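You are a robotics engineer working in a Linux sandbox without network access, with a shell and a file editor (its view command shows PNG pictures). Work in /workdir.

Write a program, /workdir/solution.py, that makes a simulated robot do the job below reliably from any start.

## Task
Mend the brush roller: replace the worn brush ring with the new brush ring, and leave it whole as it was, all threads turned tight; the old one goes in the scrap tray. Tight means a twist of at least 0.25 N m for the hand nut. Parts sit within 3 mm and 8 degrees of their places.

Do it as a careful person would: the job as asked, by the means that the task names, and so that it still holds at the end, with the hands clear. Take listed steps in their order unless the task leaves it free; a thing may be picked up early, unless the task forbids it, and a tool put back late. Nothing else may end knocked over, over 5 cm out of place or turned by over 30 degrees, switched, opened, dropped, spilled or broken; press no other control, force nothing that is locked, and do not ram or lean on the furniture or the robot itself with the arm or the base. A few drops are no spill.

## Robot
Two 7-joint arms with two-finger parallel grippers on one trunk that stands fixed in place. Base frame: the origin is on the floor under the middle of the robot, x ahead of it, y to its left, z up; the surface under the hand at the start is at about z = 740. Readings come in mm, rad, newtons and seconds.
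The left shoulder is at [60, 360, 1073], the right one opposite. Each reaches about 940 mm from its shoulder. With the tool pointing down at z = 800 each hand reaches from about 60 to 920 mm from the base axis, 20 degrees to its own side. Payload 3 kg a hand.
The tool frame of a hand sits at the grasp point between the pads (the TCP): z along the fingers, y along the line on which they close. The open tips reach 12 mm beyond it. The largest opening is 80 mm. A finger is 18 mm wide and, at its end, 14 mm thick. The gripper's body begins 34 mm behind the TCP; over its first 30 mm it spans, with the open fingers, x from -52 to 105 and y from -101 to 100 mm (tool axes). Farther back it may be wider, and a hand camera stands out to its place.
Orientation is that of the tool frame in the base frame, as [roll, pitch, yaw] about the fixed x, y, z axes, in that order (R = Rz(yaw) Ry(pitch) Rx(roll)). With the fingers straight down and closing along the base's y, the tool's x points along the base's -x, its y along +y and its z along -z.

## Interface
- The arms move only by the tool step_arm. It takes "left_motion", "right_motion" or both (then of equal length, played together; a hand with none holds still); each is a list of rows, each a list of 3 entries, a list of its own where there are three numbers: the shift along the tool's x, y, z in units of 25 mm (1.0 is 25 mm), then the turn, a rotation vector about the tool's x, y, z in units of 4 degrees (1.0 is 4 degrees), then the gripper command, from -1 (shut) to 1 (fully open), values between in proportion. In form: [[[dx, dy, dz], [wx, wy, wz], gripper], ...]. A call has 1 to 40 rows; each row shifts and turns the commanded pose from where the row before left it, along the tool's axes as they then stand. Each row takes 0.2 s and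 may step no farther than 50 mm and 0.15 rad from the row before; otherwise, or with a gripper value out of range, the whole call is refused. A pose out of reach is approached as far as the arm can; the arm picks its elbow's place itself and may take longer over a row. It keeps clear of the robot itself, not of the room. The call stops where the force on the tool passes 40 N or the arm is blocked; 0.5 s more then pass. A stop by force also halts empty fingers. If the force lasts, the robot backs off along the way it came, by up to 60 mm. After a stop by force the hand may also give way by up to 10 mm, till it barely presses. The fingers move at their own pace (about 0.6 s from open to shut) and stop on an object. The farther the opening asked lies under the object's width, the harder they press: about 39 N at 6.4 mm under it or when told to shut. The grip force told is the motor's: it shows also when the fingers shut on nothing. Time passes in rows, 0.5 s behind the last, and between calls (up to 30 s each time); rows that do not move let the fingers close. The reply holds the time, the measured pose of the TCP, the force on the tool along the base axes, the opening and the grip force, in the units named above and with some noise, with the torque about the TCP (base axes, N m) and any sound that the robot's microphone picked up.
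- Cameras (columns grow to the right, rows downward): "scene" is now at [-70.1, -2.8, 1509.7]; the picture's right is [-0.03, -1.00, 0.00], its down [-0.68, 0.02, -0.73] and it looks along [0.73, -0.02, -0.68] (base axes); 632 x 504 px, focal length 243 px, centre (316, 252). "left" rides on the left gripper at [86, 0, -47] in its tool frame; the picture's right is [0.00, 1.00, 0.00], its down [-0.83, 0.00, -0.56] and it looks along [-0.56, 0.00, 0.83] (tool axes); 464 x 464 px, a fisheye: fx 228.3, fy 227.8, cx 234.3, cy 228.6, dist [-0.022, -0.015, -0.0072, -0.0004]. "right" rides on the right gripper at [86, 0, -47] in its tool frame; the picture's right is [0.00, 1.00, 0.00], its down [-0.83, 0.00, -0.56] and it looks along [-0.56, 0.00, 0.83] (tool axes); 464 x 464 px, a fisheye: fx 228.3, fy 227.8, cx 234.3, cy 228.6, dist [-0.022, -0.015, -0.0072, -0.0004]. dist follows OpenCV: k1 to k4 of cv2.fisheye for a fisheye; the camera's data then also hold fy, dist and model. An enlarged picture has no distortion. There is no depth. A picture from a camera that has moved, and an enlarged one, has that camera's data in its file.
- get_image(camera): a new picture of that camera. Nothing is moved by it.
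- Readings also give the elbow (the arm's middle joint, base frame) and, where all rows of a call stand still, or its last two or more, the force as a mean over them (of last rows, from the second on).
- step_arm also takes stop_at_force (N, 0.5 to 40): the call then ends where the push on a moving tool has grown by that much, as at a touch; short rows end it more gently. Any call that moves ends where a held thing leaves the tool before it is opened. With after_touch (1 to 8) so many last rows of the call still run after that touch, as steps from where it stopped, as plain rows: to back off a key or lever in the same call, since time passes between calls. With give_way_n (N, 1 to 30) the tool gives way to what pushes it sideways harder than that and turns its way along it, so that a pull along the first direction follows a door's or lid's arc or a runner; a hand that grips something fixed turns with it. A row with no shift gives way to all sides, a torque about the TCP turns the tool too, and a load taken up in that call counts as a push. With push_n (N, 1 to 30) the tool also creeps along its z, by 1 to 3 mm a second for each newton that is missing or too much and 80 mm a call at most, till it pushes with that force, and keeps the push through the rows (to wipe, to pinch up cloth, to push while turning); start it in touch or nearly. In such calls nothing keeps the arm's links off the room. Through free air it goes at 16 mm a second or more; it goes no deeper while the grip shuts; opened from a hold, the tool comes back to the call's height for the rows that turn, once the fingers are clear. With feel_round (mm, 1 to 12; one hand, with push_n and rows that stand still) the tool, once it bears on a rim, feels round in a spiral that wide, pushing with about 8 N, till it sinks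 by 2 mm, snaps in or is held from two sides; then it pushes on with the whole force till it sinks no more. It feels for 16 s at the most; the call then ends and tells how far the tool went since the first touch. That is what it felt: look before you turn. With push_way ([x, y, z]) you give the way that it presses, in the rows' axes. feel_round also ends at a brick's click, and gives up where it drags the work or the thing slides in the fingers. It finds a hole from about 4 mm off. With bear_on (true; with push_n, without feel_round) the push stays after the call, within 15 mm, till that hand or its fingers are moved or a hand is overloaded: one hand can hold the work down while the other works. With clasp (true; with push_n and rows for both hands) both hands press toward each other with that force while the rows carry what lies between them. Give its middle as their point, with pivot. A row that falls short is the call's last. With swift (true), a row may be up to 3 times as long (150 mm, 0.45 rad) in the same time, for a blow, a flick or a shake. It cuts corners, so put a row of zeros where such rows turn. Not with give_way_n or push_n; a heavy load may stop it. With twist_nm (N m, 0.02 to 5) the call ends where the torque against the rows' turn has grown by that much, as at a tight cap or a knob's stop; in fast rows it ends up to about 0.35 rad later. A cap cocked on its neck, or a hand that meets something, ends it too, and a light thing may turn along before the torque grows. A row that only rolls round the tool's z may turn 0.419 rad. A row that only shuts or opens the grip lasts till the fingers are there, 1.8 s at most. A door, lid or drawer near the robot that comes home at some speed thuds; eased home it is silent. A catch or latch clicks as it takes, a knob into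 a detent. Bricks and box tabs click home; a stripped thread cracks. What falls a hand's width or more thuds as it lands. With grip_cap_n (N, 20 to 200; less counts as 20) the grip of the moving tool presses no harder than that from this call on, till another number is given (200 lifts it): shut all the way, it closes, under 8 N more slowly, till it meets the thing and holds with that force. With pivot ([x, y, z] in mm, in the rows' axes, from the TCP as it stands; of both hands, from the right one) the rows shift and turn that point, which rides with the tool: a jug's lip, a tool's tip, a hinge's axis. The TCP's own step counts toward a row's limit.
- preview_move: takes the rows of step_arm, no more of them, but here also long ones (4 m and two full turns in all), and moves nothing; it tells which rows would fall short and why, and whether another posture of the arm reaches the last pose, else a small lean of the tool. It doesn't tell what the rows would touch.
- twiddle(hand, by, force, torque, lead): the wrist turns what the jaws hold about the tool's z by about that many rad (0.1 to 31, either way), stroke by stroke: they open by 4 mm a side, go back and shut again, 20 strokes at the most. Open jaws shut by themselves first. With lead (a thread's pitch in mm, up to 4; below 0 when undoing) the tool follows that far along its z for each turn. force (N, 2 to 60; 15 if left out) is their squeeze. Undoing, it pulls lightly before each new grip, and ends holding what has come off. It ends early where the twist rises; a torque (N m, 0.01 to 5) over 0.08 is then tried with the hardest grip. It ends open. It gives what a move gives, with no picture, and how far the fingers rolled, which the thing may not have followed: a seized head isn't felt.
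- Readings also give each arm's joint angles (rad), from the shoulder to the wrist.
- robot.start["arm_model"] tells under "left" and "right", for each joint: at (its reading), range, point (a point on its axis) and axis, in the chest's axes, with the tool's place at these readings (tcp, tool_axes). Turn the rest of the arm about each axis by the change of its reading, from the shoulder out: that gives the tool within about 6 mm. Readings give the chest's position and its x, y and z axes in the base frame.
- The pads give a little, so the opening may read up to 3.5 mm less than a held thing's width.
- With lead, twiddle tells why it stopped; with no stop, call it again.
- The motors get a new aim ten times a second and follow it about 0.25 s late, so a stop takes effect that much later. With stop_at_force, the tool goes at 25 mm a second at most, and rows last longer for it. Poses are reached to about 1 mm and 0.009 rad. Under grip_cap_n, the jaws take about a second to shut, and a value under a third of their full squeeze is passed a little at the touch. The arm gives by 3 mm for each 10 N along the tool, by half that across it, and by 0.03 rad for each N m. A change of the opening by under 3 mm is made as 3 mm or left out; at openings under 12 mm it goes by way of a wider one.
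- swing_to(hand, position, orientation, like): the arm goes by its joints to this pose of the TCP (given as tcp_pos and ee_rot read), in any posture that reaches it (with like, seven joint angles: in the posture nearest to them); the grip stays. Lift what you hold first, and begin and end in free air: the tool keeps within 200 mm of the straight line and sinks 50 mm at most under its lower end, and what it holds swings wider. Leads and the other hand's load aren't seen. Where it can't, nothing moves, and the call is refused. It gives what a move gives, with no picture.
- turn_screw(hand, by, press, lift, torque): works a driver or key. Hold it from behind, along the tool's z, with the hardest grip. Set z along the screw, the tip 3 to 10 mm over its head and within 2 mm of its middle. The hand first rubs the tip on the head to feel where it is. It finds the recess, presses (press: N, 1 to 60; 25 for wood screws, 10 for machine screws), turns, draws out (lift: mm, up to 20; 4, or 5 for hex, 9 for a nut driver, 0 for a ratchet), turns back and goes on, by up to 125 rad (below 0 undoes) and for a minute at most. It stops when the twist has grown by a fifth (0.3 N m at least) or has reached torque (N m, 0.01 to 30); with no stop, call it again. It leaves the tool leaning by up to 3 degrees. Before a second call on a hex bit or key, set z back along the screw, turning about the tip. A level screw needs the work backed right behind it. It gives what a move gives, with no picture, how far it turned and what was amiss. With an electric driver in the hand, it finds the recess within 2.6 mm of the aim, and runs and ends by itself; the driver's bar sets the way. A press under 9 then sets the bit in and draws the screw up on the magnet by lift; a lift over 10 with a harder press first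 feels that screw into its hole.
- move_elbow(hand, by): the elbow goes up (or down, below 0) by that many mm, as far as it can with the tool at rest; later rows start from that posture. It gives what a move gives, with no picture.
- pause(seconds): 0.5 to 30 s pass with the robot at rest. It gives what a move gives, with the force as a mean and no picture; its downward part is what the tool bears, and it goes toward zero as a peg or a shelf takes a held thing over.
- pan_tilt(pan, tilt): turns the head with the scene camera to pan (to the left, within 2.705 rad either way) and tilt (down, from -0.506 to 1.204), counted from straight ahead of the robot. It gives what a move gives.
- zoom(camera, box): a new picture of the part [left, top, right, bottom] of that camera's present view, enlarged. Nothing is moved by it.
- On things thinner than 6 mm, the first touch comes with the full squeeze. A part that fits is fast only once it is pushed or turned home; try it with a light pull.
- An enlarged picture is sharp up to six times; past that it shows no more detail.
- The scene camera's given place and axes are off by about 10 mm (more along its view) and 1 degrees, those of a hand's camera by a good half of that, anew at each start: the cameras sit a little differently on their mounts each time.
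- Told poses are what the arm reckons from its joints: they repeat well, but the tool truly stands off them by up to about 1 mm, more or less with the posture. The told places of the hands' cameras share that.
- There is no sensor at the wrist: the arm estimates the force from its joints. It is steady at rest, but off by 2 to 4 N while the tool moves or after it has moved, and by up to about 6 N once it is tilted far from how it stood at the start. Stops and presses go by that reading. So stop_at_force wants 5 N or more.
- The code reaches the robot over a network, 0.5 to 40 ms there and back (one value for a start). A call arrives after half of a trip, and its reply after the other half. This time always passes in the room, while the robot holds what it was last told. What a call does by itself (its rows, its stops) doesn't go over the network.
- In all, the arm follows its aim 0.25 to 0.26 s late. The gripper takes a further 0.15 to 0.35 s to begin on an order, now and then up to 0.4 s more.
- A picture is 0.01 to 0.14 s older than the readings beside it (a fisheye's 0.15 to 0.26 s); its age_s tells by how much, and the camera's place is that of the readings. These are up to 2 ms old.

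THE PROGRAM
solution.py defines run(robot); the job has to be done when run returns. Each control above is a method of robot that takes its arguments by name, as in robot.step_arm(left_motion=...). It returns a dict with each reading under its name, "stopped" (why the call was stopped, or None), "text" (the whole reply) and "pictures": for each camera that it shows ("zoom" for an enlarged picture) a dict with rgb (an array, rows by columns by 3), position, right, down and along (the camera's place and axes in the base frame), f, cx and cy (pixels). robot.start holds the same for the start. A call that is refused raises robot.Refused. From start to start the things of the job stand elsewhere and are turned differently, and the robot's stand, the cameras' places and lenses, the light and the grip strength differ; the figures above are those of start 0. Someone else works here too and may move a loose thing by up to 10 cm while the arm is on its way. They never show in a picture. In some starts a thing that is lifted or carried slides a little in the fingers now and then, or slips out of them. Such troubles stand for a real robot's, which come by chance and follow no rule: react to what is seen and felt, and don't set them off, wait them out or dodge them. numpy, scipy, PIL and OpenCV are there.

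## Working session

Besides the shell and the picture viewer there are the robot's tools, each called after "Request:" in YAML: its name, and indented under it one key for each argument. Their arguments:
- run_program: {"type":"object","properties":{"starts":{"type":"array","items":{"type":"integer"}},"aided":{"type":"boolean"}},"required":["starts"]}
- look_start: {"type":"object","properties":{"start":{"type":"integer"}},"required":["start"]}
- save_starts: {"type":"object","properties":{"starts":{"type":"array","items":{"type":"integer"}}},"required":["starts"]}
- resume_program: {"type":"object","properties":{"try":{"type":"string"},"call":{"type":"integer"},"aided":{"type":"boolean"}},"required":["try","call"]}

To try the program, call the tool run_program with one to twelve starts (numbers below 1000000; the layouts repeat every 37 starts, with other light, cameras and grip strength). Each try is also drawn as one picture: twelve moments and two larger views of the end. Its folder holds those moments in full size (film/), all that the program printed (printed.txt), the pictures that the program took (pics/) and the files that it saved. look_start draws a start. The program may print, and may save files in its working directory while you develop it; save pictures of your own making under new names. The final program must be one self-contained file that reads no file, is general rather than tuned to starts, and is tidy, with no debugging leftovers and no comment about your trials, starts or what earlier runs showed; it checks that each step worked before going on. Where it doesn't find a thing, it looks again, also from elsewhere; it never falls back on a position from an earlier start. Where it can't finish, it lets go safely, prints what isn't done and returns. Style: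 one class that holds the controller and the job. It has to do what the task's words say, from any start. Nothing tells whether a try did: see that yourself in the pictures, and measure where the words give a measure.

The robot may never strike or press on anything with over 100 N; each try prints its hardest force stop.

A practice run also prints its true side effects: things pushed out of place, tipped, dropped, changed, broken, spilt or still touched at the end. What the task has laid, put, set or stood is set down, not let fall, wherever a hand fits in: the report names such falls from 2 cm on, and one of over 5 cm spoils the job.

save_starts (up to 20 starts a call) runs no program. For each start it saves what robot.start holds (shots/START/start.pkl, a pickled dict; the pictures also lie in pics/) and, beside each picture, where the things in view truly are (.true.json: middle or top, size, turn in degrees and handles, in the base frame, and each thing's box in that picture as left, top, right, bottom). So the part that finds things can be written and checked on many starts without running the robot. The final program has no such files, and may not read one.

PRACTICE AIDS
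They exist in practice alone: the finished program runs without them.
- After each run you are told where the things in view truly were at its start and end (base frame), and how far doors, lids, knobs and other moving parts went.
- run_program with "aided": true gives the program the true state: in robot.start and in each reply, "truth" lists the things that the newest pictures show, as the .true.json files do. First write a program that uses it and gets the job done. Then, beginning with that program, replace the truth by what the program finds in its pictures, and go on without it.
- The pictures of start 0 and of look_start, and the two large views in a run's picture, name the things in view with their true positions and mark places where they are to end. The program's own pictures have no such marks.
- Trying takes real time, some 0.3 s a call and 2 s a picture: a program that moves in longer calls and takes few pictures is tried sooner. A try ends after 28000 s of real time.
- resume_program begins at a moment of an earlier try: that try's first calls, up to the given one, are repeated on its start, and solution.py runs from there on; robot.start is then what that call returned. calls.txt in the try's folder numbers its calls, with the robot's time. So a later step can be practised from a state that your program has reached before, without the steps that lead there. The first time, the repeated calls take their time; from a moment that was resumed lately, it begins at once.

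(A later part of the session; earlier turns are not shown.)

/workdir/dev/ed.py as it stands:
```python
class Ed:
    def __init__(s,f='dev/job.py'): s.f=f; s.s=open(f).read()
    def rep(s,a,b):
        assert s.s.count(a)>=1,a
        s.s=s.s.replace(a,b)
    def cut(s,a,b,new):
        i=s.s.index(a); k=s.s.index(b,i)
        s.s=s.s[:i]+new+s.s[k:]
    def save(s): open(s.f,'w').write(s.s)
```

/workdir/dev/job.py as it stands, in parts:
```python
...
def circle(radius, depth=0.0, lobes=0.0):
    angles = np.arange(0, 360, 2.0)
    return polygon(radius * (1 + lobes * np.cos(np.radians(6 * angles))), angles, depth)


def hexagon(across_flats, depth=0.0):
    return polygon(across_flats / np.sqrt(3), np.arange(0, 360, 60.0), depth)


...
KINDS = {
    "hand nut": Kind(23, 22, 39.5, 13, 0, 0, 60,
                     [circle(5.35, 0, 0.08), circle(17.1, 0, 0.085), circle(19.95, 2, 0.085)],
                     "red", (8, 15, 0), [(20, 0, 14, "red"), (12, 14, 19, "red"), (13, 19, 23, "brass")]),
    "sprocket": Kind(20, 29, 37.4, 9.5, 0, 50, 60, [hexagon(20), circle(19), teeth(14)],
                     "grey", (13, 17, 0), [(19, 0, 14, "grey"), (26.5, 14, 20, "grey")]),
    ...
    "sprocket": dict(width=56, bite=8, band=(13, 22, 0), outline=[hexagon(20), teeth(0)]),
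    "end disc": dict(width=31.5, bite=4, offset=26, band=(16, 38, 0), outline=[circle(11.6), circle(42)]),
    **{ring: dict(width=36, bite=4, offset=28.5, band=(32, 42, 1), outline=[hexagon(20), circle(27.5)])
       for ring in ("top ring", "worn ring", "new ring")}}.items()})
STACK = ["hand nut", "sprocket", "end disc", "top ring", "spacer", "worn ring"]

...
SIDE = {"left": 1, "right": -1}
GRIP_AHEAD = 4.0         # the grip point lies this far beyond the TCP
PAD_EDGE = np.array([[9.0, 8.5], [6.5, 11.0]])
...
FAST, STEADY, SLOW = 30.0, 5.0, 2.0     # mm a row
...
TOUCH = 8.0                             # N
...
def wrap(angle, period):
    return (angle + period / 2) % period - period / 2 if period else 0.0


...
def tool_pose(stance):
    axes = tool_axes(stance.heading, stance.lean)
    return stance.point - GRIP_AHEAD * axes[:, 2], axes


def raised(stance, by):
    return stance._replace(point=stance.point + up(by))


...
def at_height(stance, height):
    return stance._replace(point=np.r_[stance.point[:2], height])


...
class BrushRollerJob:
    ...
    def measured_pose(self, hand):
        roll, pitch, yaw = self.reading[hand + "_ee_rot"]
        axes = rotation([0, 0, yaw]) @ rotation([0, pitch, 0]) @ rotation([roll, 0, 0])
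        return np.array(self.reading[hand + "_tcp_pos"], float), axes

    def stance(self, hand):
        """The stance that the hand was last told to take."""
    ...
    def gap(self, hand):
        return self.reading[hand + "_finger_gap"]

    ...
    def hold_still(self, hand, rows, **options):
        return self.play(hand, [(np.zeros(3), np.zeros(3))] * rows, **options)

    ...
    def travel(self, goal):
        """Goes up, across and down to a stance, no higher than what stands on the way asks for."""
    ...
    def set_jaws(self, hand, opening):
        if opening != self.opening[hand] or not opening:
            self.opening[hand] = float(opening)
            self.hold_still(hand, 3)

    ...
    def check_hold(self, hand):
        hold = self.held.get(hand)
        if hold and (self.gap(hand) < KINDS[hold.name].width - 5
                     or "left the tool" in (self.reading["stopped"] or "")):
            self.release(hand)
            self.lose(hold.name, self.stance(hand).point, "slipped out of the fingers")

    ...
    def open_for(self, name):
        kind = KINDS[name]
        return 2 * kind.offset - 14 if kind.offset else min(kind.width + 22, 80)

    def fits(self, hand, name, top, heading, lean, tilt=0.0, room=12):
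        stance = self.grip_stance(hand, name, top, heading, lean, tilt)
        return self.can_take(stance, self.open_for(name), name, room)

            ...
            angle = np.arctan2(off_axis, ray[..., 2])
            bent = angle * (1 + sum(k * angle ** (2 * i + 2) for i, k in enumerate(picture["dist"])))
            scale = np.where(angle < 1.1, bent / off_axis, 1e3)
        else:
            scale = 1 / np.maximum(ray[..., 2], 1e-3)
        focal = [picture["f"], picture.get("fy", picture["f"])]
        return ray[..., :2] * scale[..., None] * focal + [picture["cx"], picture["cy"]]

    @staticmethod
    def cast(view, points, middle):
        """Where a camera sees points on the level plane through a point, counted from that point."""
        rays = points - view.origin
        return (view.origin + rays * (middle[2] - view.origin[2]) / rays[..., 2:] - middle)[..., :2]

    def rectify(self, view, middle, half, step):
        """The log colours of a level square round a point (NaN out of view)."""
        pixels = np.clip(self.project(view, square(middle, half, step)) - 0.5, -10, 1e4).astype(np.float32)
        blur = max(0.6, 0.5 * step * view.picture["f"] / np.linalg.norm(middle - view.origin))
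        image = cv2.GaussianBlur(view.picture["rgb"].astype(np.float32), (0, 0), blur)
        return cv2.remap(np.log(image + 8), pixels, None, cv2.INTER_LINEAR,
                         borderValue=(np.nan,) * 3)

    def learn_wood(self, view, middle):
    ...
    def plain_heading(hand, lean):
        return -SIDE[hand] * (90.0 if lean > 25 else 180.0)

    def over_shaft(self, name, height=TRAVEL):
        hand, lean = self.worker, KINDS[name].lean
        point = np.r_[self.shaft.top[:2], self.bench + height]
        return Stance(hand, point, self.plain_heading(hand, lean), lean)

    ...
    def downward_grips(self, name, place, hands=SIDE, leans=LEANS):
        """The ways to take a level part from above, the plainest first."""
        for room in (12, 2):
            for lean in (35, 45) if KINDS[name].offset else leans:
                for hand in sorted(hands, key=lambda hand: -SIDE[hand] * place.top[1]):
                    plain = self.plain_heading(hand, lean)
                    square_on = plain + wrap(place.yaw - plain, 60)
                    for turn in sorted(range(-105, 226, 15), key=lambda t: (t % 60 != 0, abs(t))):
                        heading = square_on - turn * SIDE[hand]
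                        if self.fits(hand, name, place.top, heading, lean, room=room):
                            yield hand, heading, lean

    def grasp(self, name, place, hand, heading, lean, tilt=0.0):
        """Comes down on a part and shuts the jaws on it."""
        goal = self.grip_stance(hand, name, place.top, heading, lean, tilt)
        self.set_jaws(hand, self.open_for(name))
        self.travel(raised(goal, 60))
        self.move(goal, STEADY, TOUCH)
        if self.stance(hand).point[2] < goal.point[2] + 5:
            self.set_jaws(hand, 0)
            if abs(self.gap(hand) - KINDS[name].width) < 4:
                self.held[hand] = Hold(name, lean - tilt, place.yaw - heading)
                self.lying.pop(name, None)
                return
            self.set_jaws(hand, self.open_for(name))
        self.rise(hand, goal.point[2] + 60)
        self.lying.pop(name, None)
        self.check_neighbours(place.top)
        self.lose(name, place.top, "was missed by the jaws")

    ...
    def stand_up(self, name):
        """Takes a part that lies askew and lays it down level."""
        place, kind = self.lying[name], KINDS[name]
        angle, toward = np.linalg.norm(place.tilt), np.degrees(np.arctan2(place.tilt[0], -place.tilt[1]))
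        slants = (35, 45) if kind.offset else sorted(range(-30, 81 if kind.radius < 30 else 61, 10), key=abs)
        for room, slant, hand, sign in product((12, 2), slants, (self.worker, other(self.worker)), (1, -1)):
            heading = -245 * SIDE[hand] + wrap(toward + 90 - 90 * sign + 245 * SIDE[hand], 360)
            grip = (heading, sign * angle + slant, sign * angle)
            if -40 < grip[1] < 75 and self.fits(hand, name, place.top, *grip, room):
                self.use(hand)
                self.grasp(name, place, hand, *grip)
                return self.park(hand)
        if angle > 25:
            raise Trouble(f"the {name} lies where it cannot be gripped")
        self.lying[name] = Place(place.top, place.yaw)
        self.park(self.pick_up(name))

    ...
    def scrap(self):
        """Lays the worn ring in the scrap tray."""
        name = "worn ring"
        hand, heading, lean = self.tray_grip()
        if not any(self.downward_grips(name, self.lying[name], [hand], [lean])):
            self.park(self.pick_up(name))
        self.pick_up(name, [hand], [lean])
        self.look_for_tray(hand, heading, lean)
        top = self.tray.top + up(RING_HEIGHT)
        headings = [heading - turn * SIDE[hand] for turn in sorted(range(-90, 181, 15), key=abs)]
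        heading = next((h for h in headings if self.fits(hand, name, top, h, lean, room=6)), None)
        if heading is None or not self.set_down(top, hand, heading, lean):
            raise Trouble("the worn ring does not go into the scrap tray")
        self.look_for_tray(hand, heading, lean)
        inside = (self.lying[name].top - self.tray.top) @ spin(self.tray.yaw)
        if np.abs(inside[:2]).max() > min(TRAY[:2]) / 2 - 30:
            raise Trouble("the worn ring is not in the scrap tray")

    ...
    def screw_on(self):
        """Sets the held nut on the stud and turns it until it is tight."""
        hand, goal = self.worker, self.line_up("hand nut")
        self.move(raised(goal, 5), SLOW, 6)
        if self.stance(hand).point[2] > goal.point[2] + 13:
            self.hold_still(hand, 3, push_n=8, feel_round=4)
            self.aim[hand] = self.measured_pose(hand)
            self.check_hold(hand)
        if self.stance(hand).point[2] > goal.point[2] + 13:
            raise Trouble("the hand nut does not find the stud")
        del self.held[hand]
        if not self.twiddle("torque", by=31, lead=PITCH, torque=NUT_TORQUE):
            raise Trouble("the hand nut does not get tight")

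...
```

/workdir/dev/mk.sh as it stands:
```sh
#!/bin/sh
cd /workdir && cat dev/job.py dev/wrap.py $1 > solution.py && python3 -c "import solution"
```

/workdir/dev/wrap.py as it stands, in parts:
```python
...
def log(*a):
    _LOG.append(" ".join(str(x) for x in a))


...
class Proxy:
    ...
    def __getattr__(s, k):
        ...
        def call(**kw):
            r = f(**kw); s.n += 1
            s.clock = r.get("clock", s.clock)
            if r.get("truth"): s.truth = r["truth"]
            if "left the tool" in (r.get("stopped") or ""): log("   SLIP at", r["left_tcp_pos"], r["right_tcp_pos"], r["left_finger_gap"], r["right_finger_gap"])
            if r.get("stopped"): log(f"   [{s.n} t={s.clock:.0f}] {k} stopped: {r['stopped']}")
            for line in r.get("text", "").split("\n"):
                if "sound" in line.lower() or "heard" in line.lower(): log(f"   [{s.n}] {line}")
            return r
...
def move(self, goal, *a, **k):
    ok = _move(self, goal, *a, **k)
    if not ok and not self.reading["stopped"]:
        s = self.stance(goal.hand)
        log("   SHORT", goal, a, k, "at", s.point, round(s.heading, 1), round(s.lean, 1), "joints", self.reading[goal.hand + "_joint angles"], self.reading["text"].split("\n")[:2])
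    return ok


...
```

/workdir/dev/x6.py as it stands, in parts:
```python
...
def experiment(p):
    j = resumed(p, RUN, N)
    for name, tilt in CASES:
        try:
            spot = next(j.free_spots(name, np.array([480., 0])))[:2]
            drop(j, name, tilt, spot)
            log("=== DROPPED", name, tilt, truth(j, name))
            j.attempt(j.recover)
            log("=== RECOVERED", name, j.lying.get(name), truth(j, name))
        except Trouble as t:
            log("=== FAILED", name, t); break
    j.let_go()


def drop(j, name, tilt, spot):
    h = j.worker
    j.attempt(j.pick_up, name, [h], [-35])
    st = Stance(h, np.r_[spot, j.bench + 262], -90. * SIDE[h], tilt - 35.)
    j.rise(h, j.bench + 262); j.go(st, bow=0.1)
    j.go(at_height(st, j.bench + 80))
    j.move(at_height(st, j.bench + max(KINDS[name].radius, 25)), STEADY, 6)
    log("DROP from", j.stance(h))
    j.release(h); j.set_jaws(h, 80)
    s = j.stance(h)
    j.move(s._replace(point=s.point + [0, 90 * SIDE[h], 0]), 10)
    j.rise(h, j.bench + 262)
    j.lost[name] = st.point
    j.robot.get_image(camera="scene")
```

```bash
cd /workdir && cut -c1-240 runs/031*/log.txt | head -120
```

```text
STATE 279 pick_up ('top ring', ['left'], [-35])
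[279 t=0] pick_up top ring
[279 t=0] inspect top ring left -240.03250592593454 -35
[282 t=610] sight left top ring [527.9 219.  772. ]
      -> [527.6 219.3 772. ] yaw -0.4 tilt [0. 0.] score 0.65 ERR [-0.4  0.3 -0. ] yawerr -0.4 truetilt 0 cpu 0.3
[283 t=610] grasp top ring left -240.43150606029872 -35
      gap [41.2, 62.8]
DROP from Stance(hand='left', point=array([ 387.7, -161. ,  787.2]), heading=np.float64(-90.22729555435879), lean=np.float64(79.81556618843857))
   SHORT Stance(hand='left', point=array([ 387.3,  -71.6, 1002. ]), heading=np.float64(-90.19941643221557), lean=np.float64(79.12711419203859)) (30.0, None, 0.0) {} at [386.9 -67.8 999.9] -90.2 80.0 joints [0.567, 0.017, 0.12, 2.543, 2.077,
=== DROPPED top ring 115 [([647.0, 40.0, 790.0], -90.0, 0), ([717.0, 256.0, 756.0], 38.0, 0), ([391.0, -164.0, 756.0], -72.0, 180)]
STATE 298 recover ()
[299 t=646] search top ring [ 386.7 -160.2 1002. ]
[300 t=650] candidates left top ring [ 386.7 -160.2 1002. ]
      -> [array([ 390.7, -164.2,  772. ]), array([ 390.7, -164.2,  772. ]), array([ 390.7, -162.2,  756. ]), array([ 390.7, -222.2,  756. ]), array([ 330.7, -164.2,  756. ]), array([ 450.7, -162.2,  756. ])] cpu 0.8
[301 t=650] examine top ring [ 390.7 -164.2  772. ]
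[303 t=653] sight left top ring [ 390.7 -164.2  772. ] 30 xyzwt
      -> [ 390.5 -163.6  771.9] yaw 18.3 tilt [-2.3  1.4] score 0.50 ERR [-0.5  0.4 -0.1] yawerr 0.3 truetilt 180 cpu 0.4
[304 t=653] sight left upturned top ring [ 390.7 -164.2  772. ] 30 xyzwt
      -> [ 390.2 -164.2  773.3] yaw 17.8 tilt [-0.1  1.1] score 0.93 ERR [-0.8 -0.2  1.3] yawerr -0.2 truetilt 180 cpu 0.2
      -> True cpu 0.7
      truth: [('brush ring', [647.0, 40.0, 790.0], 0), ('brush ring', [717.0, 256.0, 756.0], 0), ('brush ring', [391.0, -164.0, 756.0], 180)]
      truth: [('brush ring', [647.0, 40.0, 790.0], 0), ('brush ring', [717.0, 256.0, 756.0], 0), ('brush ring', [391.0, -164.0, 756.0], 180)]
[305 t=653] turn_over upturned top ring top ring
[305 t=653] pick_up upturned top ring
[305 t=653] inspect upturned top ring right 77.79471167767367 35
[309 t=671] sight right upturned top ring [ 390.2 -164.2  772. ]
      -> [ 392.4 -163.7  772. ] yaw 18.3 tilt [0. 0.] score 0.96 ERR [ 1.4  0.3 -0. ] yawerr 0.3 truetilt 180 cpu 0.2
[310 t=671] grasp upturned top ring right 78.34564927713774 35
      gap [79.9, 36.0]
[315 t=680] meeting right top ring
      -> (Stance(hand='right', point=array([518.2, 198.3, 940. ]), heading=270.0, lean=-55.0), Stance(hand='left', point=array([546.7, 234.3, 940. ]), heading=-90.0, lean=90.0)) cpu 0.4
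   SLIP at [398.4, 449.4, 1143.8] [419.3, -172.3, 942.6] 79.9 11.2
   [316 t=682] step_arm stopped: stopped in row 7 (right hand): the held thing left the tool; the commanded pose is now the measured one
   [316] heard: thud
      turn_over TROUBLE the upturned top ring slipped out of the fingers
PRINT trying again: the upturned top ring slipped out of the fingers
[319 t=688] search top ring [ 419.7 -170.   939.3]
[322 t=700] candidates left top ring [ 419.7 -170.   939.3]
      -> [array([ 381.7, -149. ,  772. ]), array([ 381.7, -149. ,  772. ]), array([ 381.7, -148. ,  756. ]), array([ 381.7, -208. ,  756. ]), array([381.7, -88. , 756. ]), array([ 321.7, -148. ,  756. ])] cpu 0.8
[323 t=700] examine top ring [ 381.7 -149.   772. ]
[325 t=705] sight left top ring [ 381.7 -149.   772. ] 30 xyzwt
      -> [ 382.  -149.7  772.1] yaw 24.1 tilt [-1.9  0.7] score 0.51 ERR [-1.   0.3  0.1] yawerr -0.9 truetilt 180 cpu 0.4
[326 t=705] sight left upturned top ring [ 381.7 -149.   772. ] 30 xyzwt
      -> [ 382.1 -149.9  773.3] yaw 24.9 tilt [-0.3  0.7] score 0.94 ERR [-0.9  0.1  1.3] yawerr -0.1 truetilt 180 cpu 0.3
      -> True cpu 0.7
      truth: [('brush ring', [647.0, 40.0, 790.0], 0), ('brush ring', [717.0, 256.0, 756.0], 0), ('brush ring', [383.0, -150.0, 756.0], 180)]
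      truth: [('brush ring', [647.0, 40.0, 790.0], 0), ('brush ring', [717.0, 256.0, 756.0], 0), ('brush ring', [383.0, -150.0, 756.0], 180)]
[327 t=705] turn_over upturned top ring top ring
[327 t=705] pick_up upturned top ring
[327 t=705] inspect upturned top ring right 84.94444962879896 35
[331 t=722] sight right upturned top ring [ 382.1 -149.9  772. ]
      -> [ 384.  -149.6  772. ] yaw 25.0 tilt [0. 0.] score 0.90 ERR [ 1.   0.4 -0. ] yawerr -0.0 truetilt 180 cpu 0.2
[332 t=722] grasp upturned top ring right 84.99148502858165 35
      gap [79.9, 36.0]
[337 t=731] meeting right top ring
      -> (Stance(hand='right', point=array([518.2, 198.3, 940. ]), heading=270.0, lean=-55.0), Stance(hand='left', point=array([546.7, 234.3, 940. ]), heading=-90.0, lean=90.0)) cpu 0.5
[350 t=775] park left
[350 t=775] set_down [526.7 219.8 772. ] left -180.57446114037822 0.0
   [355 t=790] step_arm stopped: stopped in row 8 (left hand): the force on the tool changed by as much as was asked; the commanded pose now lies on the row's line, as far along as the tool got
[357 t=793] inspect top ring left -180.57446114037822 0.0
[358 t=794] sight left top ring [526.7 219.8 772. ]
      -> [524.4 220.6 772. ] yaw -0.8 tilt [0. 0.] score 0.85 ERR [-0.6 -0.4 -0. ] yawerr 0.2 truetilt 0 cpu 0.3
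=== RECOVERED top ring Place(top=array([524.4, 220.6, 772. ]), yaw=np.float64(-0.8099751192622193), tilt=array([0., 0.]), score=np.float64(0.850190623804432)) [([647.0, 40.0, 790.0], -90.0, 0), ([717.0, 256.0, 756.0], 38.0, 0), ([525.0, 221
STATE 359 pick_up ('end disc', ['left'], [-35])
[359 t=794] pick_up end disc
      pick_up TROUBLE the end disc is out of reach
PRINT trying again: the end disc is out of reach
[359 t=794] pick_up end disc
      pick_up TROUBLE the end disc is out of reach
PRINT trying again: the end disc is out of reach
[359 t=794] pick_up end disc
      pick_up TROUBLE the end disc is out of reach
PRINT trying again: the end disc is out of reach
[359 t=794] pick_up end disc
PRINT e "solution.py", line 1365, in g
    r = f(self, *a, **k)
  File "solution.py", line 981, in pick_up
    raise Trouble(f"the {name} is out of reach")
          ~~~~~~~^^^^^^^^^^^^^^^^^^^^^^^^^^^^^^^
  File "solution.py", line 1423, in _count
    if _seen[text] > (1 if "nut is not seen in its place" in text else 3): raise KeyboardInterrupt(text)
                                                                           ^^^^^^^^^^^^^^^^^^^^^^^^^^^^^
KeyboardInterrupt: the end disc is out of reach

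PRINT END 359 calls, clock 794.1 cpu 6
```

```bash
cd /workdir && sed -i 's/j.attempt(j.pick_up, name, \[h\], \[-35\])/j.attempt(j.pick_up, name, [h], [-20])/; s/tilt - 35\.)/tilt - 20.)/' dev/x6.py && (cat dev/x6.py; echo 'RUN, N, CASES = "024_start9", 279, [("end disc", 110), ("hand nut", 90), ("sprocket", 110), ("spacer", 90)]') > dev/x6a.py; dev/mk.sh dev/x6a.py
cat > dev/show.sh <<'EOF'
#!/bin/sh
# compact log
grep -v "truth:\|^STATE\|      gap\|\] pick_up\|\] inspect" $1/log.txt | sed 's/np.float64//g; s/array//g; s/step_arm stopped: stopped in //; s/the force on the tool changed by as much.*/touch/; s/\([0-9]\.[0-9]\)[0-9][0-9][0-9]*/\1/g; s/  */ /g' | cut -c1-${2:-200}
EOF
chmod +x dev/show.sh
```

```text
(no output)
```

Request:
resume_program:
  try: "runs/024_start9"
  call: 279
  aided: true

```text
start 9: the program ran to its end; ended at 904 s after 147 calls; force stops 0; side effects: none; picture: runs/032_start9/film.png
truly, at the start (base frame, mm): brush ring middle [647.0, 40.0, 790.0], turned -90.0 degrees; brush ring middle [717.0, 256.0, 756.0], turned 38.0 degrees; brush ring middle [647.0, 40.0, 878.0], turned -90.0 degrees; end disc middle [647.0, 40.0, 902.0], turned -90.0 degrees; sprocket middle [647.0, 40.0, 920.0], turned -90.0 degrees; hand nut middle [647.0, 40.0, 941.0], turned -90.0 degrees; worn brush ring middle [647.0, 40.0, 834.0], turned -90.0 degrees; scrap tray top [676.0, -153.0, 744.0], turned -93.0 degrees; scrap tray middle [676.0, -153.0, 757.0], turned -93.0 degrees
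truly, at the end (base frame, mm): brush ring middle [647.0, 40.0, 790.0], turned -90.0 degrees; spacer middle [647.0, 40.0, 812.0], turned -90.0 degrees; brush ring middle [717.0, 256.0, 756.0], turned 38.0 degrees; spacer middle [387.0, -39.0, 746.0], turned -90.0 degrees; brush ring middle [541.0, 255.0, 756.0], turned -134.0 degrees; end disc middle [523.0, -10.0, 748.0], turned -66.0 degrees; sprocket middle [454.0, 153.0, 750.0], turned -82.0 degrees; hand nut middle [444.0, 38.0, 751.0], turned -107.0 degrees; worn brush ring middle [677.0, -152.0, 760.0], turned -95.0 degrees; scrap tray top [676.0, -153.0, 744.0], turned -93.0 degrees; scrap tray middle [676.0, -153.0, 757.0], turned -93.0 degrees; leaflet middle [964.0, 81.0, 873.0], turned -85.0 degrees
trying again: the upturned end disc slipped out of the fingers
trying again: the upturned end disc slipped out of the fingers
trying again: the upturned end disc slipped out of the fingers
trying again: the right hand could not get to [ 514. -132. 1002.]
trying again: the upturned end disc was missed by the jaws
^^^^^^^^^^^^^^^^^^^^^^^^^^^^^^^^^^^^^^^^^^^^^^^^^^^^^^^^^^^^
  File "solution.py", line 308, in lose
    raise Trouble(f"the {name} {how}")
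          ~~~~~~~^^^^^^^^^^^^^^^^^^^^^
  File "solution.py", line 1423, in _count
    if _seen[text] > (1 if "nut is not seen in its place" in text else 3): raise KeyboardInterrupt(text)
                                                                           ^^^^^^^^^^^^^^^^^^^^^^^^^^^^^
KeyboardInterrupt: the upturned end disc slipped out of the fingers

END 426 calls, clock 904.0 cpu 7
```

```bash
cd /workdir && dev/show.sh runs/032* | head -150
```

```text
[282 t=611] sight left end disc [487. -79.9 756. ]
 -> [486.4 -79.5 756. ] yaw 0.0 tilt [0. 0.] score 0.81 ERR [-0.6 -0.5 -0. ] yawerr 0.0 truetilt 0 cpu 0.1
[283 t=611] grasp end disc left -180.0 -20
 [292 t=633] row 6 (left hand): touch
DROP from Stance(hand='left', point=([487. , -60.5, 802.1]), heading=(-90.2), lean=(90.0))
=== DROPPED end disc 110 [([503.0, -71.0, 748.0], -100.0, 180)]
[298 t=644] search end disc [ 486.7 -60.2 1002. ]
[299 t=648] candidates left end disc [ 486.7 -60.2 1002. ]
 -> [([501.7, -71.2, 756. ]), ([501.7, -71.2, 756. ]), ([504.7, -70.2, 748. ]), ([444.7, -72.2, 748. ]), ([500.7, -10.2, 748. ]), ([556.7, -40.2, 748. ])] cpu 0.4
[300 t=648] examine end disc [501.7 -71.2 756. ]
[302 t=651] sight left end disc [501.7 -71.2 756. ] 30 xyzwt
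 -> [502.7 -71.2 753.7] yaw 0.0 tilt [-4.7 1.2] score 0.47 ERR [-0.3 -0.2 -2.3] yawerr 0.0 truetilt 180 cpu 0.2
[303 t=651] sight left upturned end disc [501.7 -71.2 756. ] 30 xyzwt
 -> [502.5 -71.5 754.6] yaw 0.0 tilt [ 1.5 -0.1] score 0.95 ERR [-0.5 -0.5 -1.4] yawerr 0.0 truetilt 180 cpu 0.1
 -> True cpu 0.3
[304 t=651] turn_over upturned end disc end disc
[308 t=666] sight right upturned end disc [502.5 -71.5 756. ]
 -> [504.2 -71.7 756. ] yaw 0.0 tilt [0. 0.] score 0.90 ERR [ 1.2 -0.7 -0. ] yawerr 0.0 truetilt 180 cpu 0.1
[309 t=666] grasp upturned end disc right 180.0 35
[315 t=677] meeting right end disc
 -> (Stance(hand='right', point=([460.7, -73.7, 890. ]), heading=270.0, lean=-55.0), Stance(hand='left', point=([486.7, -54.2, 890. ]), heading=-90.0, lean=90.0)) cpu 0.1
 SLIP at [398.5, 449.4, 1144.0] [506.1, -46.2, 812.8] 79.7 0.0
 [316 t=678] row 3 (right hand): the held thing left the tool; the commanded pose is now the measured one
 turn_over TROUBLE the upturned end disc slipped out of the fingers
PRINT trying again: the upturned end disc slipped out of the fingers
[319 t=684] search end disc [503.8 -46.2 809.5]
[322 t=696] candidates left end disc [503.8 -46.2 809.5]
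 -> [([501.8, -84.2, 756. ]), ([501.8, -84.2, 756. ]), ([501.8, -84.2, 748. ]), ([553.8, -54.2, 748. ]), ([499.8, -24.2, 748. ]), ([ 553.8, -114.2, 748. ])] cpu 0.3
[323 t=696] examine end disc [501.8 -84.2 756. ]
[325 t=700] sight left end disc [501.8 -84.2 756. ] 30 xyzwt
 -> [501.8 -83.7 752.9] yaw 0.0 tilt [-5.5 0.2] score 0.47 ERR [-0.2 0.3 -3.1] yawerr 0.0 truetilt 180 cpu 0.2
[326 t=700] sight left upturned end disc [501.8 -84.2 756. ] 30 xyzwt
 -> [502. -85.2 754.4] yaw 0.0 tilt [ 1.5 -0.3] score 0.96 ERR [-0. -1.2 -1.6] yawerr 0.0 truetilt 180 cpu 0.1
 -> True cpu 0.3
[327 t=700] turn_over upturned end disc end disc
[331 t=715] sight right upturned end disc [502. -85.2 756. ]
 -> [503.5 -84.3 756. ] yaw 0.0 tilt [0. 0.] score 0.90 ERR [ 1.5 -0.3 -0. ] yawerr 0.0 truetilt 180 cpu 0.1
[332 t=715] grasp upturned end disc right 180.0 35
[338 t=727] meeting right end disc
 -> (Stance(hand='right', point=([460.7, -73.7, 890. ]), heading=270.0, lean=-55.0), Stance(hand='left', point=([486.7, -54.2, 890. ]), heading=-90.0, lean=90.0)) cpu 0.1
 SLIP at [399.0, 448.8, 1144.7] [506.6, -58.7, 807.1] 79.7 0.0
 [339 t=728] row 3 (right hand): the held thing left the tool; the commanded pose is now the measured one
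 turn_over TROUBLE the upturned end disc slipped out of the fingers
PRINT trying again: the upturned end disc slipped out of the fingers
[342 t=733] search end disc [504.3 -58.7 803.8]
[345 t=746] candidates left end disc [504.3 -58.7 803.8]
 -> [([509.3, -94.7, 756. ]), ([509.3, -94.7, 756. ]), ([510.3, -92.7, 748. ]), ([ 508.3, -152.7, 748. ]), ([ 562.3, -122.7, 748. ]), ([ 452.3, -108.7, 748. ])] cpu 0.3
[346 t=746] examine end disc [509.3 -94.7 756. ]
[348 t=750] sight left end disc [509.3 -94.7 756. ] 30 xyzwt
 -> [509.1 -94.4 753.9] yaw 0.0 tilt [-4.9 0.9] score 0.47 ERR [ 0.1 0.6 -2.1] yawerr 0.0 truetilt 180 cpu 0.2
[349 t=750] sight left upturned end disc [509.3 -94.7 756. ] 30 xyzwt
 -> [509.1 -94.7 754.7] yaw 0.0 tilt [1.4 0.1] score 0.97 ERR [ 0.1 0.3 -1.3] yawerr 0.0 truetilt 180 cpu 0.1
 -> True cpu 0.3
[350 t=750] turn_over upturned end disc end disc
[354 t=765] sight right upturned end disc [509.1 -94.7 756. ]
 -> [510.7 -94.7 756. ] yaw 0.0 tilt [0. 0.] score 0.89 ERR [ 1.7 0.3 -0. ] yawerr 0.0 truetilt 180 cpu 0.1
[355 t=765] grasp upturned end disc right 195.0 35
[361 t=778] meeting right end disc
 -> (Stance(hand='right', point=([460.7, -73.7, 890. ]), heading=270.0, lean=-55.0), Stance(hand='left', point=([486.7, -54.2, 890. ]), heading=-90.0, lean=90.0)) cpu 0.1
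 SLIP at [400.0, 449.8, 1143.7] [505.3, -70.4, 811.5] 79.7 0.0
 [362 t=780] row 3 (right hand): the held thing left the tool; the commanded pose is now the measured one
 turn_over TROUBLE the upturned end disc slipped out of the fingers
PRINT trying again: the upturned end disc slipped out of the fingers
[365 t=785] search end disc [503.1 -71. 808.2]
[368 t=797] candidates left end disc [503.1 -71. 808.2]
 -> [([ 512.1, -107. , 756. ]), ([ 513.1, -107. , 756. ]), ([ 513.1, -105. , 748. ]), ([ 573.1, -107. , 748. ]), ([ 529.1, -163. , 748. ]), ([543.1, -53. , 748. ])] cpu 0.3
[369 t=797] examine end disc [ 512.1 -107. 756. ]
[371 t=801] sight left end disc [ 512.1 -107. 756. ] 30 xyzwt
 -> [ 512.4 -106.2 753.1] yaw 0.0 tilt [-5.7 -2.4] score 0.45 ERR [-0.6 -0.2 -2.9] yawerr 0.0 truetilt 180 cpu 0.2
[372 t=801] sight left upturned end disc [ 512.1 -107. 756. ] 30 xyzwt
 -> [ 512.4 -106.6 754.4] yaw 0.0 tilt [ 1.3 -0. ] score 0.96 ERR [-0.6 -0.6 -1.6] yawerr 0.0 truetilt 180 cpu 0.1
 -> True cpu 0.3
[373 t=801] turn_over upturned end disc end disc
[377 t=819] sight right upturned end disc [ 512.4 -106.6 756. ]
 -> [ 514.4 -106.4 756. ] yaw 0.0 tilt [0. 0.] score 0.86 ERR [ 1.4 -0.4 -0. ] yawerr 0.0 truetilt 180 cpu 0.1
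[378 t=819] grasp upturned end disc right 0.0 35
 SHORT Stance(hand='right', point=([ 514.4, -132.4, 1002. ]), heading=0.0, lean=35.0) (30.0, None, 0.3) {} at [ 426.5 -94.4 1001.4] 36.3 35.0 joints [-0.4, -0.8, 1.23, 2.7, 1.5, 0.6, 2.0] ['clock: 824
 SHORT Stance(hand='right', point=([ 514.4, -132.4, 1002. ]), heading=0.0, lean=35.0) (5.0, 12) {} at [ 426.4 -93.1 1002.1] 36.5 35.0 joints [-0.4, -0.8, 1.23, 2.7, 1.5, 0.6, 2.0] ['clock: 825.4', 'le
 grasp TROUBLE the right hand could not get to [ 514. -132. 1002.]
 pick_up TROUBLE the right hand could not get to [ 514. -132. 1002.]
 turn_over TROUBLE the right hand could not get to [ 514. -132. 1002.]
PRINT trying again: the right hand could not get to [ 514. -132. 1002.]
[382 t=825] turn_over upturned end disc end disc
 SHORT Stance(hand='right', point=([ 514.4, -106.4, 1002. ]), heading=45.0, lean=35) (30.0, None, 0.3) {} at [ 424.3 -93.1 1002.2] 36.5 35.0 joints [-0.44, -0.8, 1.2, 2.7, 1.5, 0.5, 2.0] ['clock: 826.
[385 t=833] sight right upturned end disc [ 514.4 -106.4 756. ]
 -> [ 513.8 -106. 756. ] yaw 0.0 tilt [0. 0.] score 0.74 ERR [ 0.8 -0. -0. ] yawerr 0.0 truetilt 180 cpu 0.1
[386 t=833] grasp upturned end disc right 45.0 35
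[392 t=843] check_neighbours [ 513.8 -106. 756. ]
[395 t=857] sight left hand nut [446.5 40.3 763. ]
 -> [444.4 38.1 763. ] yaw -17.1 tilt [0. 0.] score 0.81 ERR [0.4 0.1 0.5] yawerr -0.1 truetilt 0 cpu 0.1
[396 t=857] sight left sprocket [455.6 127.1 760. ]
 -> None; true (([454., 153., 760.]), -82.0, 0)
[397 t=857] sight left spacer [386.6 -39.7 752. ]
 -> [386.7 -39. 752. ] yaw 0.0 tilt [0. 0.] score 0.86 ERR [-0.3 0. -0. ] yawerr 0.0 truetilt 0 cpu 0.1
[398 t=857] sight left worn ring [ 678.4 -152.4 776. ]
 -> [ 677. -152.7 776. ] yaw 0.6 tilt [0. 0.] score 0.30 ERR [ 0. -0.7 -0. ] yawerr 5.6 truetilt 0 cpu 0.3
 grasp TROUBLE the upturned end disc was missed by the jaws
 pick_up TROUBLE the upturned end disc was missed by the jaws
 turn_over TROUBLE the upturned end disc was missed by the jaws
PRINT trying again: the upturned end disc was missed by the jaws
[400 t=860] search sprocket [455.6 127.1 760. ]
[401 t=863] candidates left sprocket [455.6 127.1 760. ]
 -> [([453.6, 154.1, 760. ]), ([453.6, 154.1, 760. ]), ([525.6, -24.9, 750. ]), ([453.6, 153.1, 750. ]), ([583.6, -42.9, 750. ]), ([561.6, 23.1, 750. ])] cpu 0.9
[402 t=863] examine sprocket [453.6 154.1 760. ]
[404 t=867] sight left sprocket [453.6 154.1 760. ] 30 xyzwt
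 -> [453.9 152.5 761.3] yaw 7.6 tilt [-0.2 0. ] score 0.85 ERR [-0.1 -0.5 1.3] yawerr -0.4 truetilt 0 cpu 0.2
[405 t=867] sight left upturned sprocket [453.6 154.1 760. ] 30 xyzwt
 -> [453.7 153.2 758.4] yaw 6.8 tilt [5.2 0.5] score 0.57 ERR [-0.3 0.2 -1.6] yawerr -1.2 truetilt 0 cpu 0.2
 -> True cpu 0.4
[407 t=869] search end disc [ 513.8 -106. 756. ]
[409 t=874] candidates left end disc [ 513.8 -106. 756. ]
 -> [([530.8, -20. , 756. ]), ([531.8, -20. , 756. ]), ([531.8, -16. , 748. ]), ([591.8, -18. , 748. ]), ([529.8, -76. , 748. ]), ([529.8, 44. , 748. ])] cpu 0.3
[410 t=874] examine end disc [530.8 -20. 756. ]
[412 t=878] sight left end disc [530.8 -20. 756. ] 30 xyzwt
 -> [531. -19.9 753.5] yaw 0.0 tilt [-6.4 -2.3] score 0.45 ERR [11. 53.1 -2.5] yawerr 0.0 truetilt 180 cpu 0.2
[413 t=878] sight left upturned end disc [530.8 -20. 756. ] 30 xyzwt
 -> [531. -20.2 754.5] yaw 0.0 tilt [ 1.2 -0.1] score 0.97 ERR [11. 52.8 -1.5] yawerr 0.0 truetilt 180 cpu 0.1
 -> True cpu 0.3
[414 t=878] turn_over upturned end disc end disc
[418 t=893] sight left upturned end disc [531. -20.2 756. ]
 -> [530.9 -20.6 756. ] yaw 0.0 tilt [0. 0.] score 0.69 ERR [10.9 52.4 -0. ] yawerr 0.0 truetilt 180 cpu 0.1
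[419 t=893] grasp upturned end disc left -330.0 35
[424 t=901] meeting left end disc
 -> (Stance(hand='left', point=([512.7, -46.7, 890. ]), heading=-270.0, lean=-55.0), Stance(hand='right', point=([486.7, -66.2, 890. ]), heading=90.0, lean=90.0)) cpu 0.1
 SLIP at [541.9, -44.0, 808.3] [400.2, -450.3, 1144.4] 0.0 79.9
 [425 t=902] row 3 (left hand): the held thing left the tool; the commanded pose is now the measured one
PRINT ^^^^^^^^^^^^^^^^^^^^^^^^^^^^^^^^^^^^^^^^^^^^^^^^^^^^^^^^^^^^
 File "solution.py", line 308, in lose
 raise Trouble(f"the {name} {how}")
 ~~~~~~~^^^^^^^^^^^^^^^^^^^^^
 File "solution.py", line 1423, in _count
 if _seen[text] > (1 if "nut is not seen in its place" in text else 3): raise KeyboardInterrupt(text)
 ^^^^^^^^^^^^^^^^^^^^^^^^^^^^^
KeyboardInterrupt: the upturned end disc slipped out of the fingers

PRINT END 426 calls, clock 904.0 cpu 7
```

```bash
cd /workdir && grep -h "TRY" runs/02[01]_start0/log.txt | cut -c1-170
```

```text
TRY top ring 0 ok False [ 0.2 -0.7 14.5] [-0.3, 2.3, 0.9]
TRY top ring 36.5 ok True [0. 0. 0.] [3.1, 1.7, -1.6]
TRY top ring 35 ok True [0. 0. 0.] [1.2, 1.7, -0.8]
TRY end disc 26 ok True [0. 0. 0.] [0.5, 1.8, -1.5]
TRY end disc 24 ok True [0. 0. 0.] [1.9, 1.6, -0.2]
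TRY top ring 0 0 ok False depth -1.5 seen [388.7  80.5 771.5] [([388.0, 79.0, 756.0], -89.0, 0)]
TRY top ring 0 1.5 ok False depth -1.6 seen [388.5  80.  771.5] [([388.0, 79.0, 756.0], -89.0, 0)]
TRY top ring 0 -1.5 ok False depth -1.4 seen [388.6  79.7 771.5] [([388.0, 79.0, 756.0], -89.0, 0)]
TRY top ring 0 -3 ok False depth -1.5 seen [389.   79.4 771.5] [([388.0, 79.0, 756.0], -89.0, 0)]
TRY top ring 30 0 ok False depth -1.5 seen [389.1  79.3 771.5] [([388.0, 79.0, 756.0], -89.0, 0)]
TRY top ring 30 1.5 ok False depth -1.2 seen [389.2  79.4 771.5] [([389.0, 79.0, 756.0], -89.0, 0)]
TRY top ring 30 -1.5 ok False depth -1.3 seen [388.9  79.1 771.5] [([389.0, 78.0, 756.0], -89.0, 0)]
TRY top ring 30 -3 ok False depth -1.3 seen [389.2  79.  771.5] [([389.0, 78.0, 756.0], -90.0, 0)]
TRY end disc 0 0 ok True depth 12.7 seen [427.  -39.1 755.5] [([427.0, -40.0, 748.0], -90.0, 0)]
TRY end disc 0 1.5 ok False depth -1.3 seen [427.4 -39.  755.5] [([427.0, -40.0, 748.0], -90.0, 0)]
TRY end disc 0 -1.5 ok False depth -1.3 seen [427.4 -39.1 755.5] [([427.0, -40.0, 748.0], -90.0, 0)]
TRY end disc 0 -3 ok False depth -1.4 seen [427.2 -39.2 755.5] [([427.0, -40.0, 748.0], -90.0, 0)]
```

```bash
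cd /workdir && python3 - <<'EOF'
import sys; sys.path.insert(0,'dev')
from ed import Ed
e=Ed()
e.cut('''    "end disc": dict(width=31.5''','''STACK = [''','''    "end disc": dict(width=34, bite=6, offset=24.7, lean=0, band=(16, 38, 0),
                     outline=[circle(11.6), circle(42)]),
    **{ring: dict(width=36, bite=4, offset=28.5, lean=35, band=(32, 42, 1),
                  outline=[hexagon(20), circle(27.5)])
       for ring in ("top ring", "worn ring", "new ring")}}.items()})
''')
e.rep('''        return 2 * kind.offset - 14 if kind.offset else min(kind.width + 22, 80)''','''        return min(kind.width + (8 if kind.offset else 22), 80)''')
e.rep('''GRIP_AHEAD = 4.0 ''','''FINGER = 14.0            # thickness at the tip
GRIP_AHEAD = 4.0 ''')
e.cut('''            for lean in (35, 45) if KINDS''','''                        if self.fits(hand, name, place.top, heading, lean, room=room)''','''            for lean in [KINDS[name].lean] if KINDS[name].offset else leans:
                for hand in sorted(hands, key=lambda hand: -SIDE[hand] * place.top[1]):
                    plain = self.plain_heading(hand, lean)
                    for heading in self.headings(hand, plain + wrap(place.yaw - plain, 60)):
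''')
e.rep('''    def over_shaft(''','''    @staticmethod
    def headings(hand, first):
        """The headings that the wrist allows, those whole sixths of a turn from the first foremost."""
        turns = sorted(range(-330, 331, 15), key=lambda turn: (turn % 60 != 0, abs(turn)))
        return [first + turn for turn in turns if 75 <= -SIDE[hand] * (first + turn) <= 400]

    def over_shaft(''')
e.rep('''        headings = [heading - turn * SIDE[hand] for turn in sorted(range(-90, 181, 15), key=abs)]
        heading = next((h for h in headings if self.fits(hand, name, top, h, lean, room=6)), None)
''','''        heading = next((h for h in self.headings(hand, heading)
                        if self.fits(hand, name, top, h, lean, room=6)), None)
''')
e.rep('''        self.set_jaws(hand, self.open_for(name))
        self.travel(raised(goal, 60))
        self.move(goal, STEADY, TOUCH)
''','''        self.set_jaws(hand, self.open_for(name))
        if KINDS[name].offset:
            goal = self.enter_bore(goal, KINDS[name].offset)
        else:
            self.travel(raised(goal, 60))
            self.move(goal, STEADY, TOUCH)
''')
e.rep('''    def grasp(self''','''    def feel_for_hole(self, hand):
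        self.hold_still(hand, 3, push_n=8, feel_round=4)
        self.aim[hand] = self.measured_pose(hand)
        self.check_hold(hand)

    def enter_bore(self, goal, offset):
        """Lowers one finger into a part's bore and the other past its rim; gives the stance for that."""
        hand = goal.hand
        aside = tool_pose(goal)[1][:, 1] * ((self.gap(hand) + FINGER) / 2 - offset)
        goal = goal._replace(point=goal.point + aside)
        self.travel(raised(goal, 60))
        self.move(raised(goal, 10), STEADY, TOUCH)
        if not self.move(raised(goal, -3 * (goal.lean == 0)), SLOW, TOUCH) and goal.lean == 0:
            self.feel_for_hole(hand)
        now = self.stance(hand)
        if now.point[2] < goal.point[2]:
            self.move(at_height(now, goal.point[2]), SLOW)
        return goal

    def grasp(self''')
e.rep('''            self.hold_still(hand, 3, push_n=8, feel_round=4)
            self.aim[hand] = self.measured_pose(hand)
            self.check_hold(hand)
        if self.stance''','''            self.feel_for_hole(hand)
        if self.stance''')
e.rep('''        slants = (35, 45) if kind.offset else sorted''','''        slants = [kind.lean] if kind.offset else sorted''')
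e.save()
e=Ed('dev/wrap.py')
e.rep('''            if r.get("stopped"): log(''','''            if "feel_round" in kw: log("   FEEL", [l for l in r["text"].split("\\n") if "felt" in l or "feel" in l or "touch" in l], r["left_tcp_pos"], r["right_tcp_pos"])
            if r.get("stopped"): log(''')
e.save()
EOF
(cat dev/x6.py; echo 'RUN, N, CASES = "024_start9", 279, [("end disc", 110), ("hand nut", 90), ("sprocket", 110), ("spacer", 90)]') > dev/x6a.py; sed -i 's/j.free_spots(name, np.array(\[480., 0\]))/j.free_spots("top ring", np.array([380., -300]))/' dev/x6a.py; dev/mk.sh dev/x6a.py
```

```text
(no output)
```

Request:
resume_program:
  try: "runs/024_start9"
  call: 279
  aided: true

```text
start 9: the program ran to its end; ended at 772 s after 94 calls; force stops 2, the hardest at 40 N; side effects: end disc is still touched; picture: runs/033_start9/film.png
truly, at the start (base frame, mm): brush ring middle [647.0, 40.0, 790.0], turned -90.0 degrees; brush ring middle [717.0, 256.0, 756.0], turned 38.0 degrees; brush ring middle [647.0, 40.0, 878.0], turned -90.0 degrees; end disc middle [647.0, 40.0, 902.0], turned -90.0 degrees; sprocket middle [647.0, 40.0, 920.0], turned -90.0 degrees; hand nut middle [647.0, 40.0, 941.0], turned -90.0 degrees; worn brush ring middle [647.0, 40.0, 834.0], turned -90.0 degrees; scrap tray top [676.0, -153.0, 744.0], turned -93.0 degrees; scrap tray middle [676.0, -153.0, 757.0], turned -93.0 degrees
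truly, at the end (base frame, mm): brush ring middle [647.0, 40.0, 790.0], turned -90.0 degrees; spacer middle [647.0, 40.0, 812.0], turned -90.0 degrees; brush ring middle [717.0, 256.0, 756.0], turned 38.0 degrees; spacer middle [385.0, 48.0, 746.0], turned -89.0 degrees; brush ring middle [528.0, 219.0, 756.0], turned -90.0 degrees; end disc middle [486.0, -60.0, 748.0], turned -175.0 degrees; sprocket middle [456.0, 127.0, 750.0], turned -85.0 degrees; hand nut middle [447.0, 41.0, 751.0], turned -105.0 degrees; worn brush ring middle [677.0, -152.0, 760.0], turned -95.0 degrees; scrap tray top [676.0, -153.0, 744.0], turned -93.0 degrees; scrap tray middle [676.0, -153.0, 757.0], turned -93.0 degrees; air elbow middle [571.0, 532.0, 764.0], turned -90.0 degrees; air elbow middle [571.0, 580.0, 764.0], turned -90.0 degrees; soft finger middle [666.0, 508.0, 797.0], turned -90.0 degrees; soft finger middle [666.0, 566.0, 797.0], turned -90.0 degrees
trying again: there is no room to turn the end disc over
trying again: there is no room to turn the end disc over
trying again: there is no room to turn the end disc over
lf, *a, **k)
  File "solution.py", line 1080, in meeting
    raise Trouble(f"there is no room to turn the {taken} over")
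          ~~~~~~~^^^^^^^^^^^^^^^^^^^^^^^^^^^^^^^^^^^^^^^^^^^^^^
  File "solution.py", line 1451, in _count
    if _seen[text] > (1 if "nut is not seen in its place" in text else 3): raise KeyboardInterrupt(text)
                                                                           ^^^^^^^^^^^^^^^^^^^^^^^^^^^^^
KeyboardInterrupt: there is no room to turn the end disc over

END 373 calls, clock 772.1 cpu 5
```

```bash
cd /workdir && dev/show.sh runs/033* | grep -v "\] sight\|\] candidates\|-> \[(" | head -100
```

```text
 -> [486.4 -79.5 756. ] yaw 0.0 tilt [0. 0.] score 0.81 ERR [-0.6 -0.5 -0. ] yawerr 0.0 truetilt 0 cpu 0.2
[283 t=611] grasp end disc left -180.0 -20
 [292 t=634] row 9 (left hand): the arm was blocked (hand on something outside); the commanded pose is now the measured one
DROP from Stance(hand='left', point=([ 387.8, -301.3, 793.8]), heading=(-89.7), lean=(90.1))
=== DROPPED end disc 110 [([411.0, -277.0, 748.0], -172.0, 180)]
[298 t=644] search end disc [ 386.7 -300.2 1002. ]
[300 t=648] examine end disc [ 409.7 -277.2 756. ]
 -> [ 410. -276.2 753.6] yaw 0.0 tilt [-6.7 -7.7] score 0.48 ERR [-1. 0.8 -2.4] yawerr 0.0 truetilt 180 cpu 0.2
 -> [ 410. -276.8 755.9] yaw 0.0 tilt [0.4 0.5] score 0.92 ERR [-1. 0.2 -0.1] yawerr 0.0 truetilt 180 cpu 0.1
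 -> True cpu 0.3
[304 t=652] turn_over upturned end disc end disc
 -> [ 410.7 -276.9 756. ] yaw 0.0 tilt [0. 0.] score 0.84 ERR [-0.3 0.1 -0. ] yawerr 0.0 truetilt 180 cpu 0.1
[309 t=667] grasp upturned end disc right 180.0 0
[316 t=678] meeting right end disc
 meeting TROUBLE there is no room to turn the end disc over
 turn_over TROUBLE there is no room to turn the end disc over
PRINT trying again: there is no room to turn the end disc over
[316 t=678] park right
[316 t=678] set_down [486.7 -60.2 756. ] right 180.0 0.0
 [321 t=690] row 9 (right hand): touch
 -> [486.6 -63.8 756. ] yaw 0.0 tilt [0. 0.] score 0.80 ERR [ 0.6 0.2 -0. ] yawerr 0.0 truetilt 180 cpu 0.1
[326 t=695] turn_over upturned end disc end disc
 -> [486.5 -63.8 756. ] yaw 0.0 tilt [0. 0.] score 0.80 ERR [ 0.5 0.2 -0. ] yawerr 0.0 truetilt 180 cpu 0.1
[328 t=696] grasp upturned end disc right 180.0 0
 [332 t=702] row 5 (right hand): touch
 FEEL ['the right tool went since the first touch: [3.0, 0.9, 0.0]'] [399.5, 450.5, 1140.8] [490.2, -34.5, 752.5]
 [333 t=708] row 3 (right hand): the force on the tool passed its limit at 40 N (the readings are from after the stop); the commanded pose is now the measured one
[335 t=712] meeting right end disc
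 meeting TROUBLE there is no room to turn the end disc over
 turn_over TROUBLE there is no room to turn the end disc over
PRINT trying again: there is no room to turn the end disc over
[335 t=712] park right
[335 t=712] set_down [486.7 -60.2 756. ] right 180.0 0.0
 [340 t=722] row 9 (right hand): touch
 -> [486.7 -63.2 756. ] yaw 0.0 tilt [0. 0.] score 0.80 ERR [ 0.7 -0.2 -0. ] yawerr 0.0 truetilt 180 cpu 0.1
[345 t=727] turn_over upturned end disc end disc
 -> [486.7 -63.3 756. ] yaw 0.0 tilt [0. 0.] score 0.79 ERR [ 0.7 -0.3 -0. ] yawerr 0.0 truetilt 180 cpu 0.1
[347 t=728] grasp upturned end disc right 180.0 0
 [351 t=734] row 5 (right hand): touch
 FEEL ['the right tool went since the first touch: [0.5, 2.8, 0.0]'] [399.6, 450.5, 1140.7] [487.6, -32.2, 752.7]
 [352 t=741] row 3 (right hand): the force on the tool passed its limit at 40 N (the readings are from after the stop); the commanded pose is now the measured one
[354 t=744] meeting right end disc
 meeting TROUBLE there is no room to turn the end disc over
 turn_over TROUBLE there is no room to turn the end disc over
PRINT trying again: there is no room to turn the end disc over
[354 t=744] park right
[354 t=744] set_down [486.7 -60.2 756. ] right 180.0 0.0
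 [359 t=754] row 9 (right hand): touch
 -> [486.4 -63.5 756. ] yaw 0.0 tilt [0. 0.] score 0.80 ERR [-0.6 -0.5 -0. ] yawerr 0.0 truetilt 180 cpu 0.1
[364 t=759] turn_over upturned end disc end disc
 -> [486.2 -63.7 756. ] yaw 0.0 tilt [0. 0.] score 0.80 ERR [-0.8 -0.7 -0. ] yawerr 0.0 truetilt 180 cpu 0.1
[366 t=760] grasp upturned end disc right 180.0 0
 [370 t=766] row 5 (right hand): touch
 FEEL ['the right tool went since the first touch: [0.2, 0.0, -14.6]'] [399.4, 450.6, 1140.7] [486.7, -35.7, 752.7]
 [371 t=769] row 3 (right hand): it sank and bears again, or is held from two sides; the commanded pose is now the measured one
[373 t=772] meeting right end disc
PRINT lf, *a, **k)
 File "solution.py", line 1080, in meeting
 raise Trouble(f"there is no room to turn the {taken} over")
 ~~~~~~~^^^^^^^^^^^^^^^^^^^^^^^^^^^^^^^^^^^^^^^^^^^^^^
 File "solution.py", line 1451, in _count
 if _seen[text] > (1 if "nut is not seen in its place" in text else 3): raise KeyboardInterrupt(text)
 ^^^^^^^^^^^^^^^^^^^^^^^^^^^^^
KeyboardInterrupt: there is no room to turn the end disc over

PRINT END 373 calls, clock 772.1 cpu 5
```

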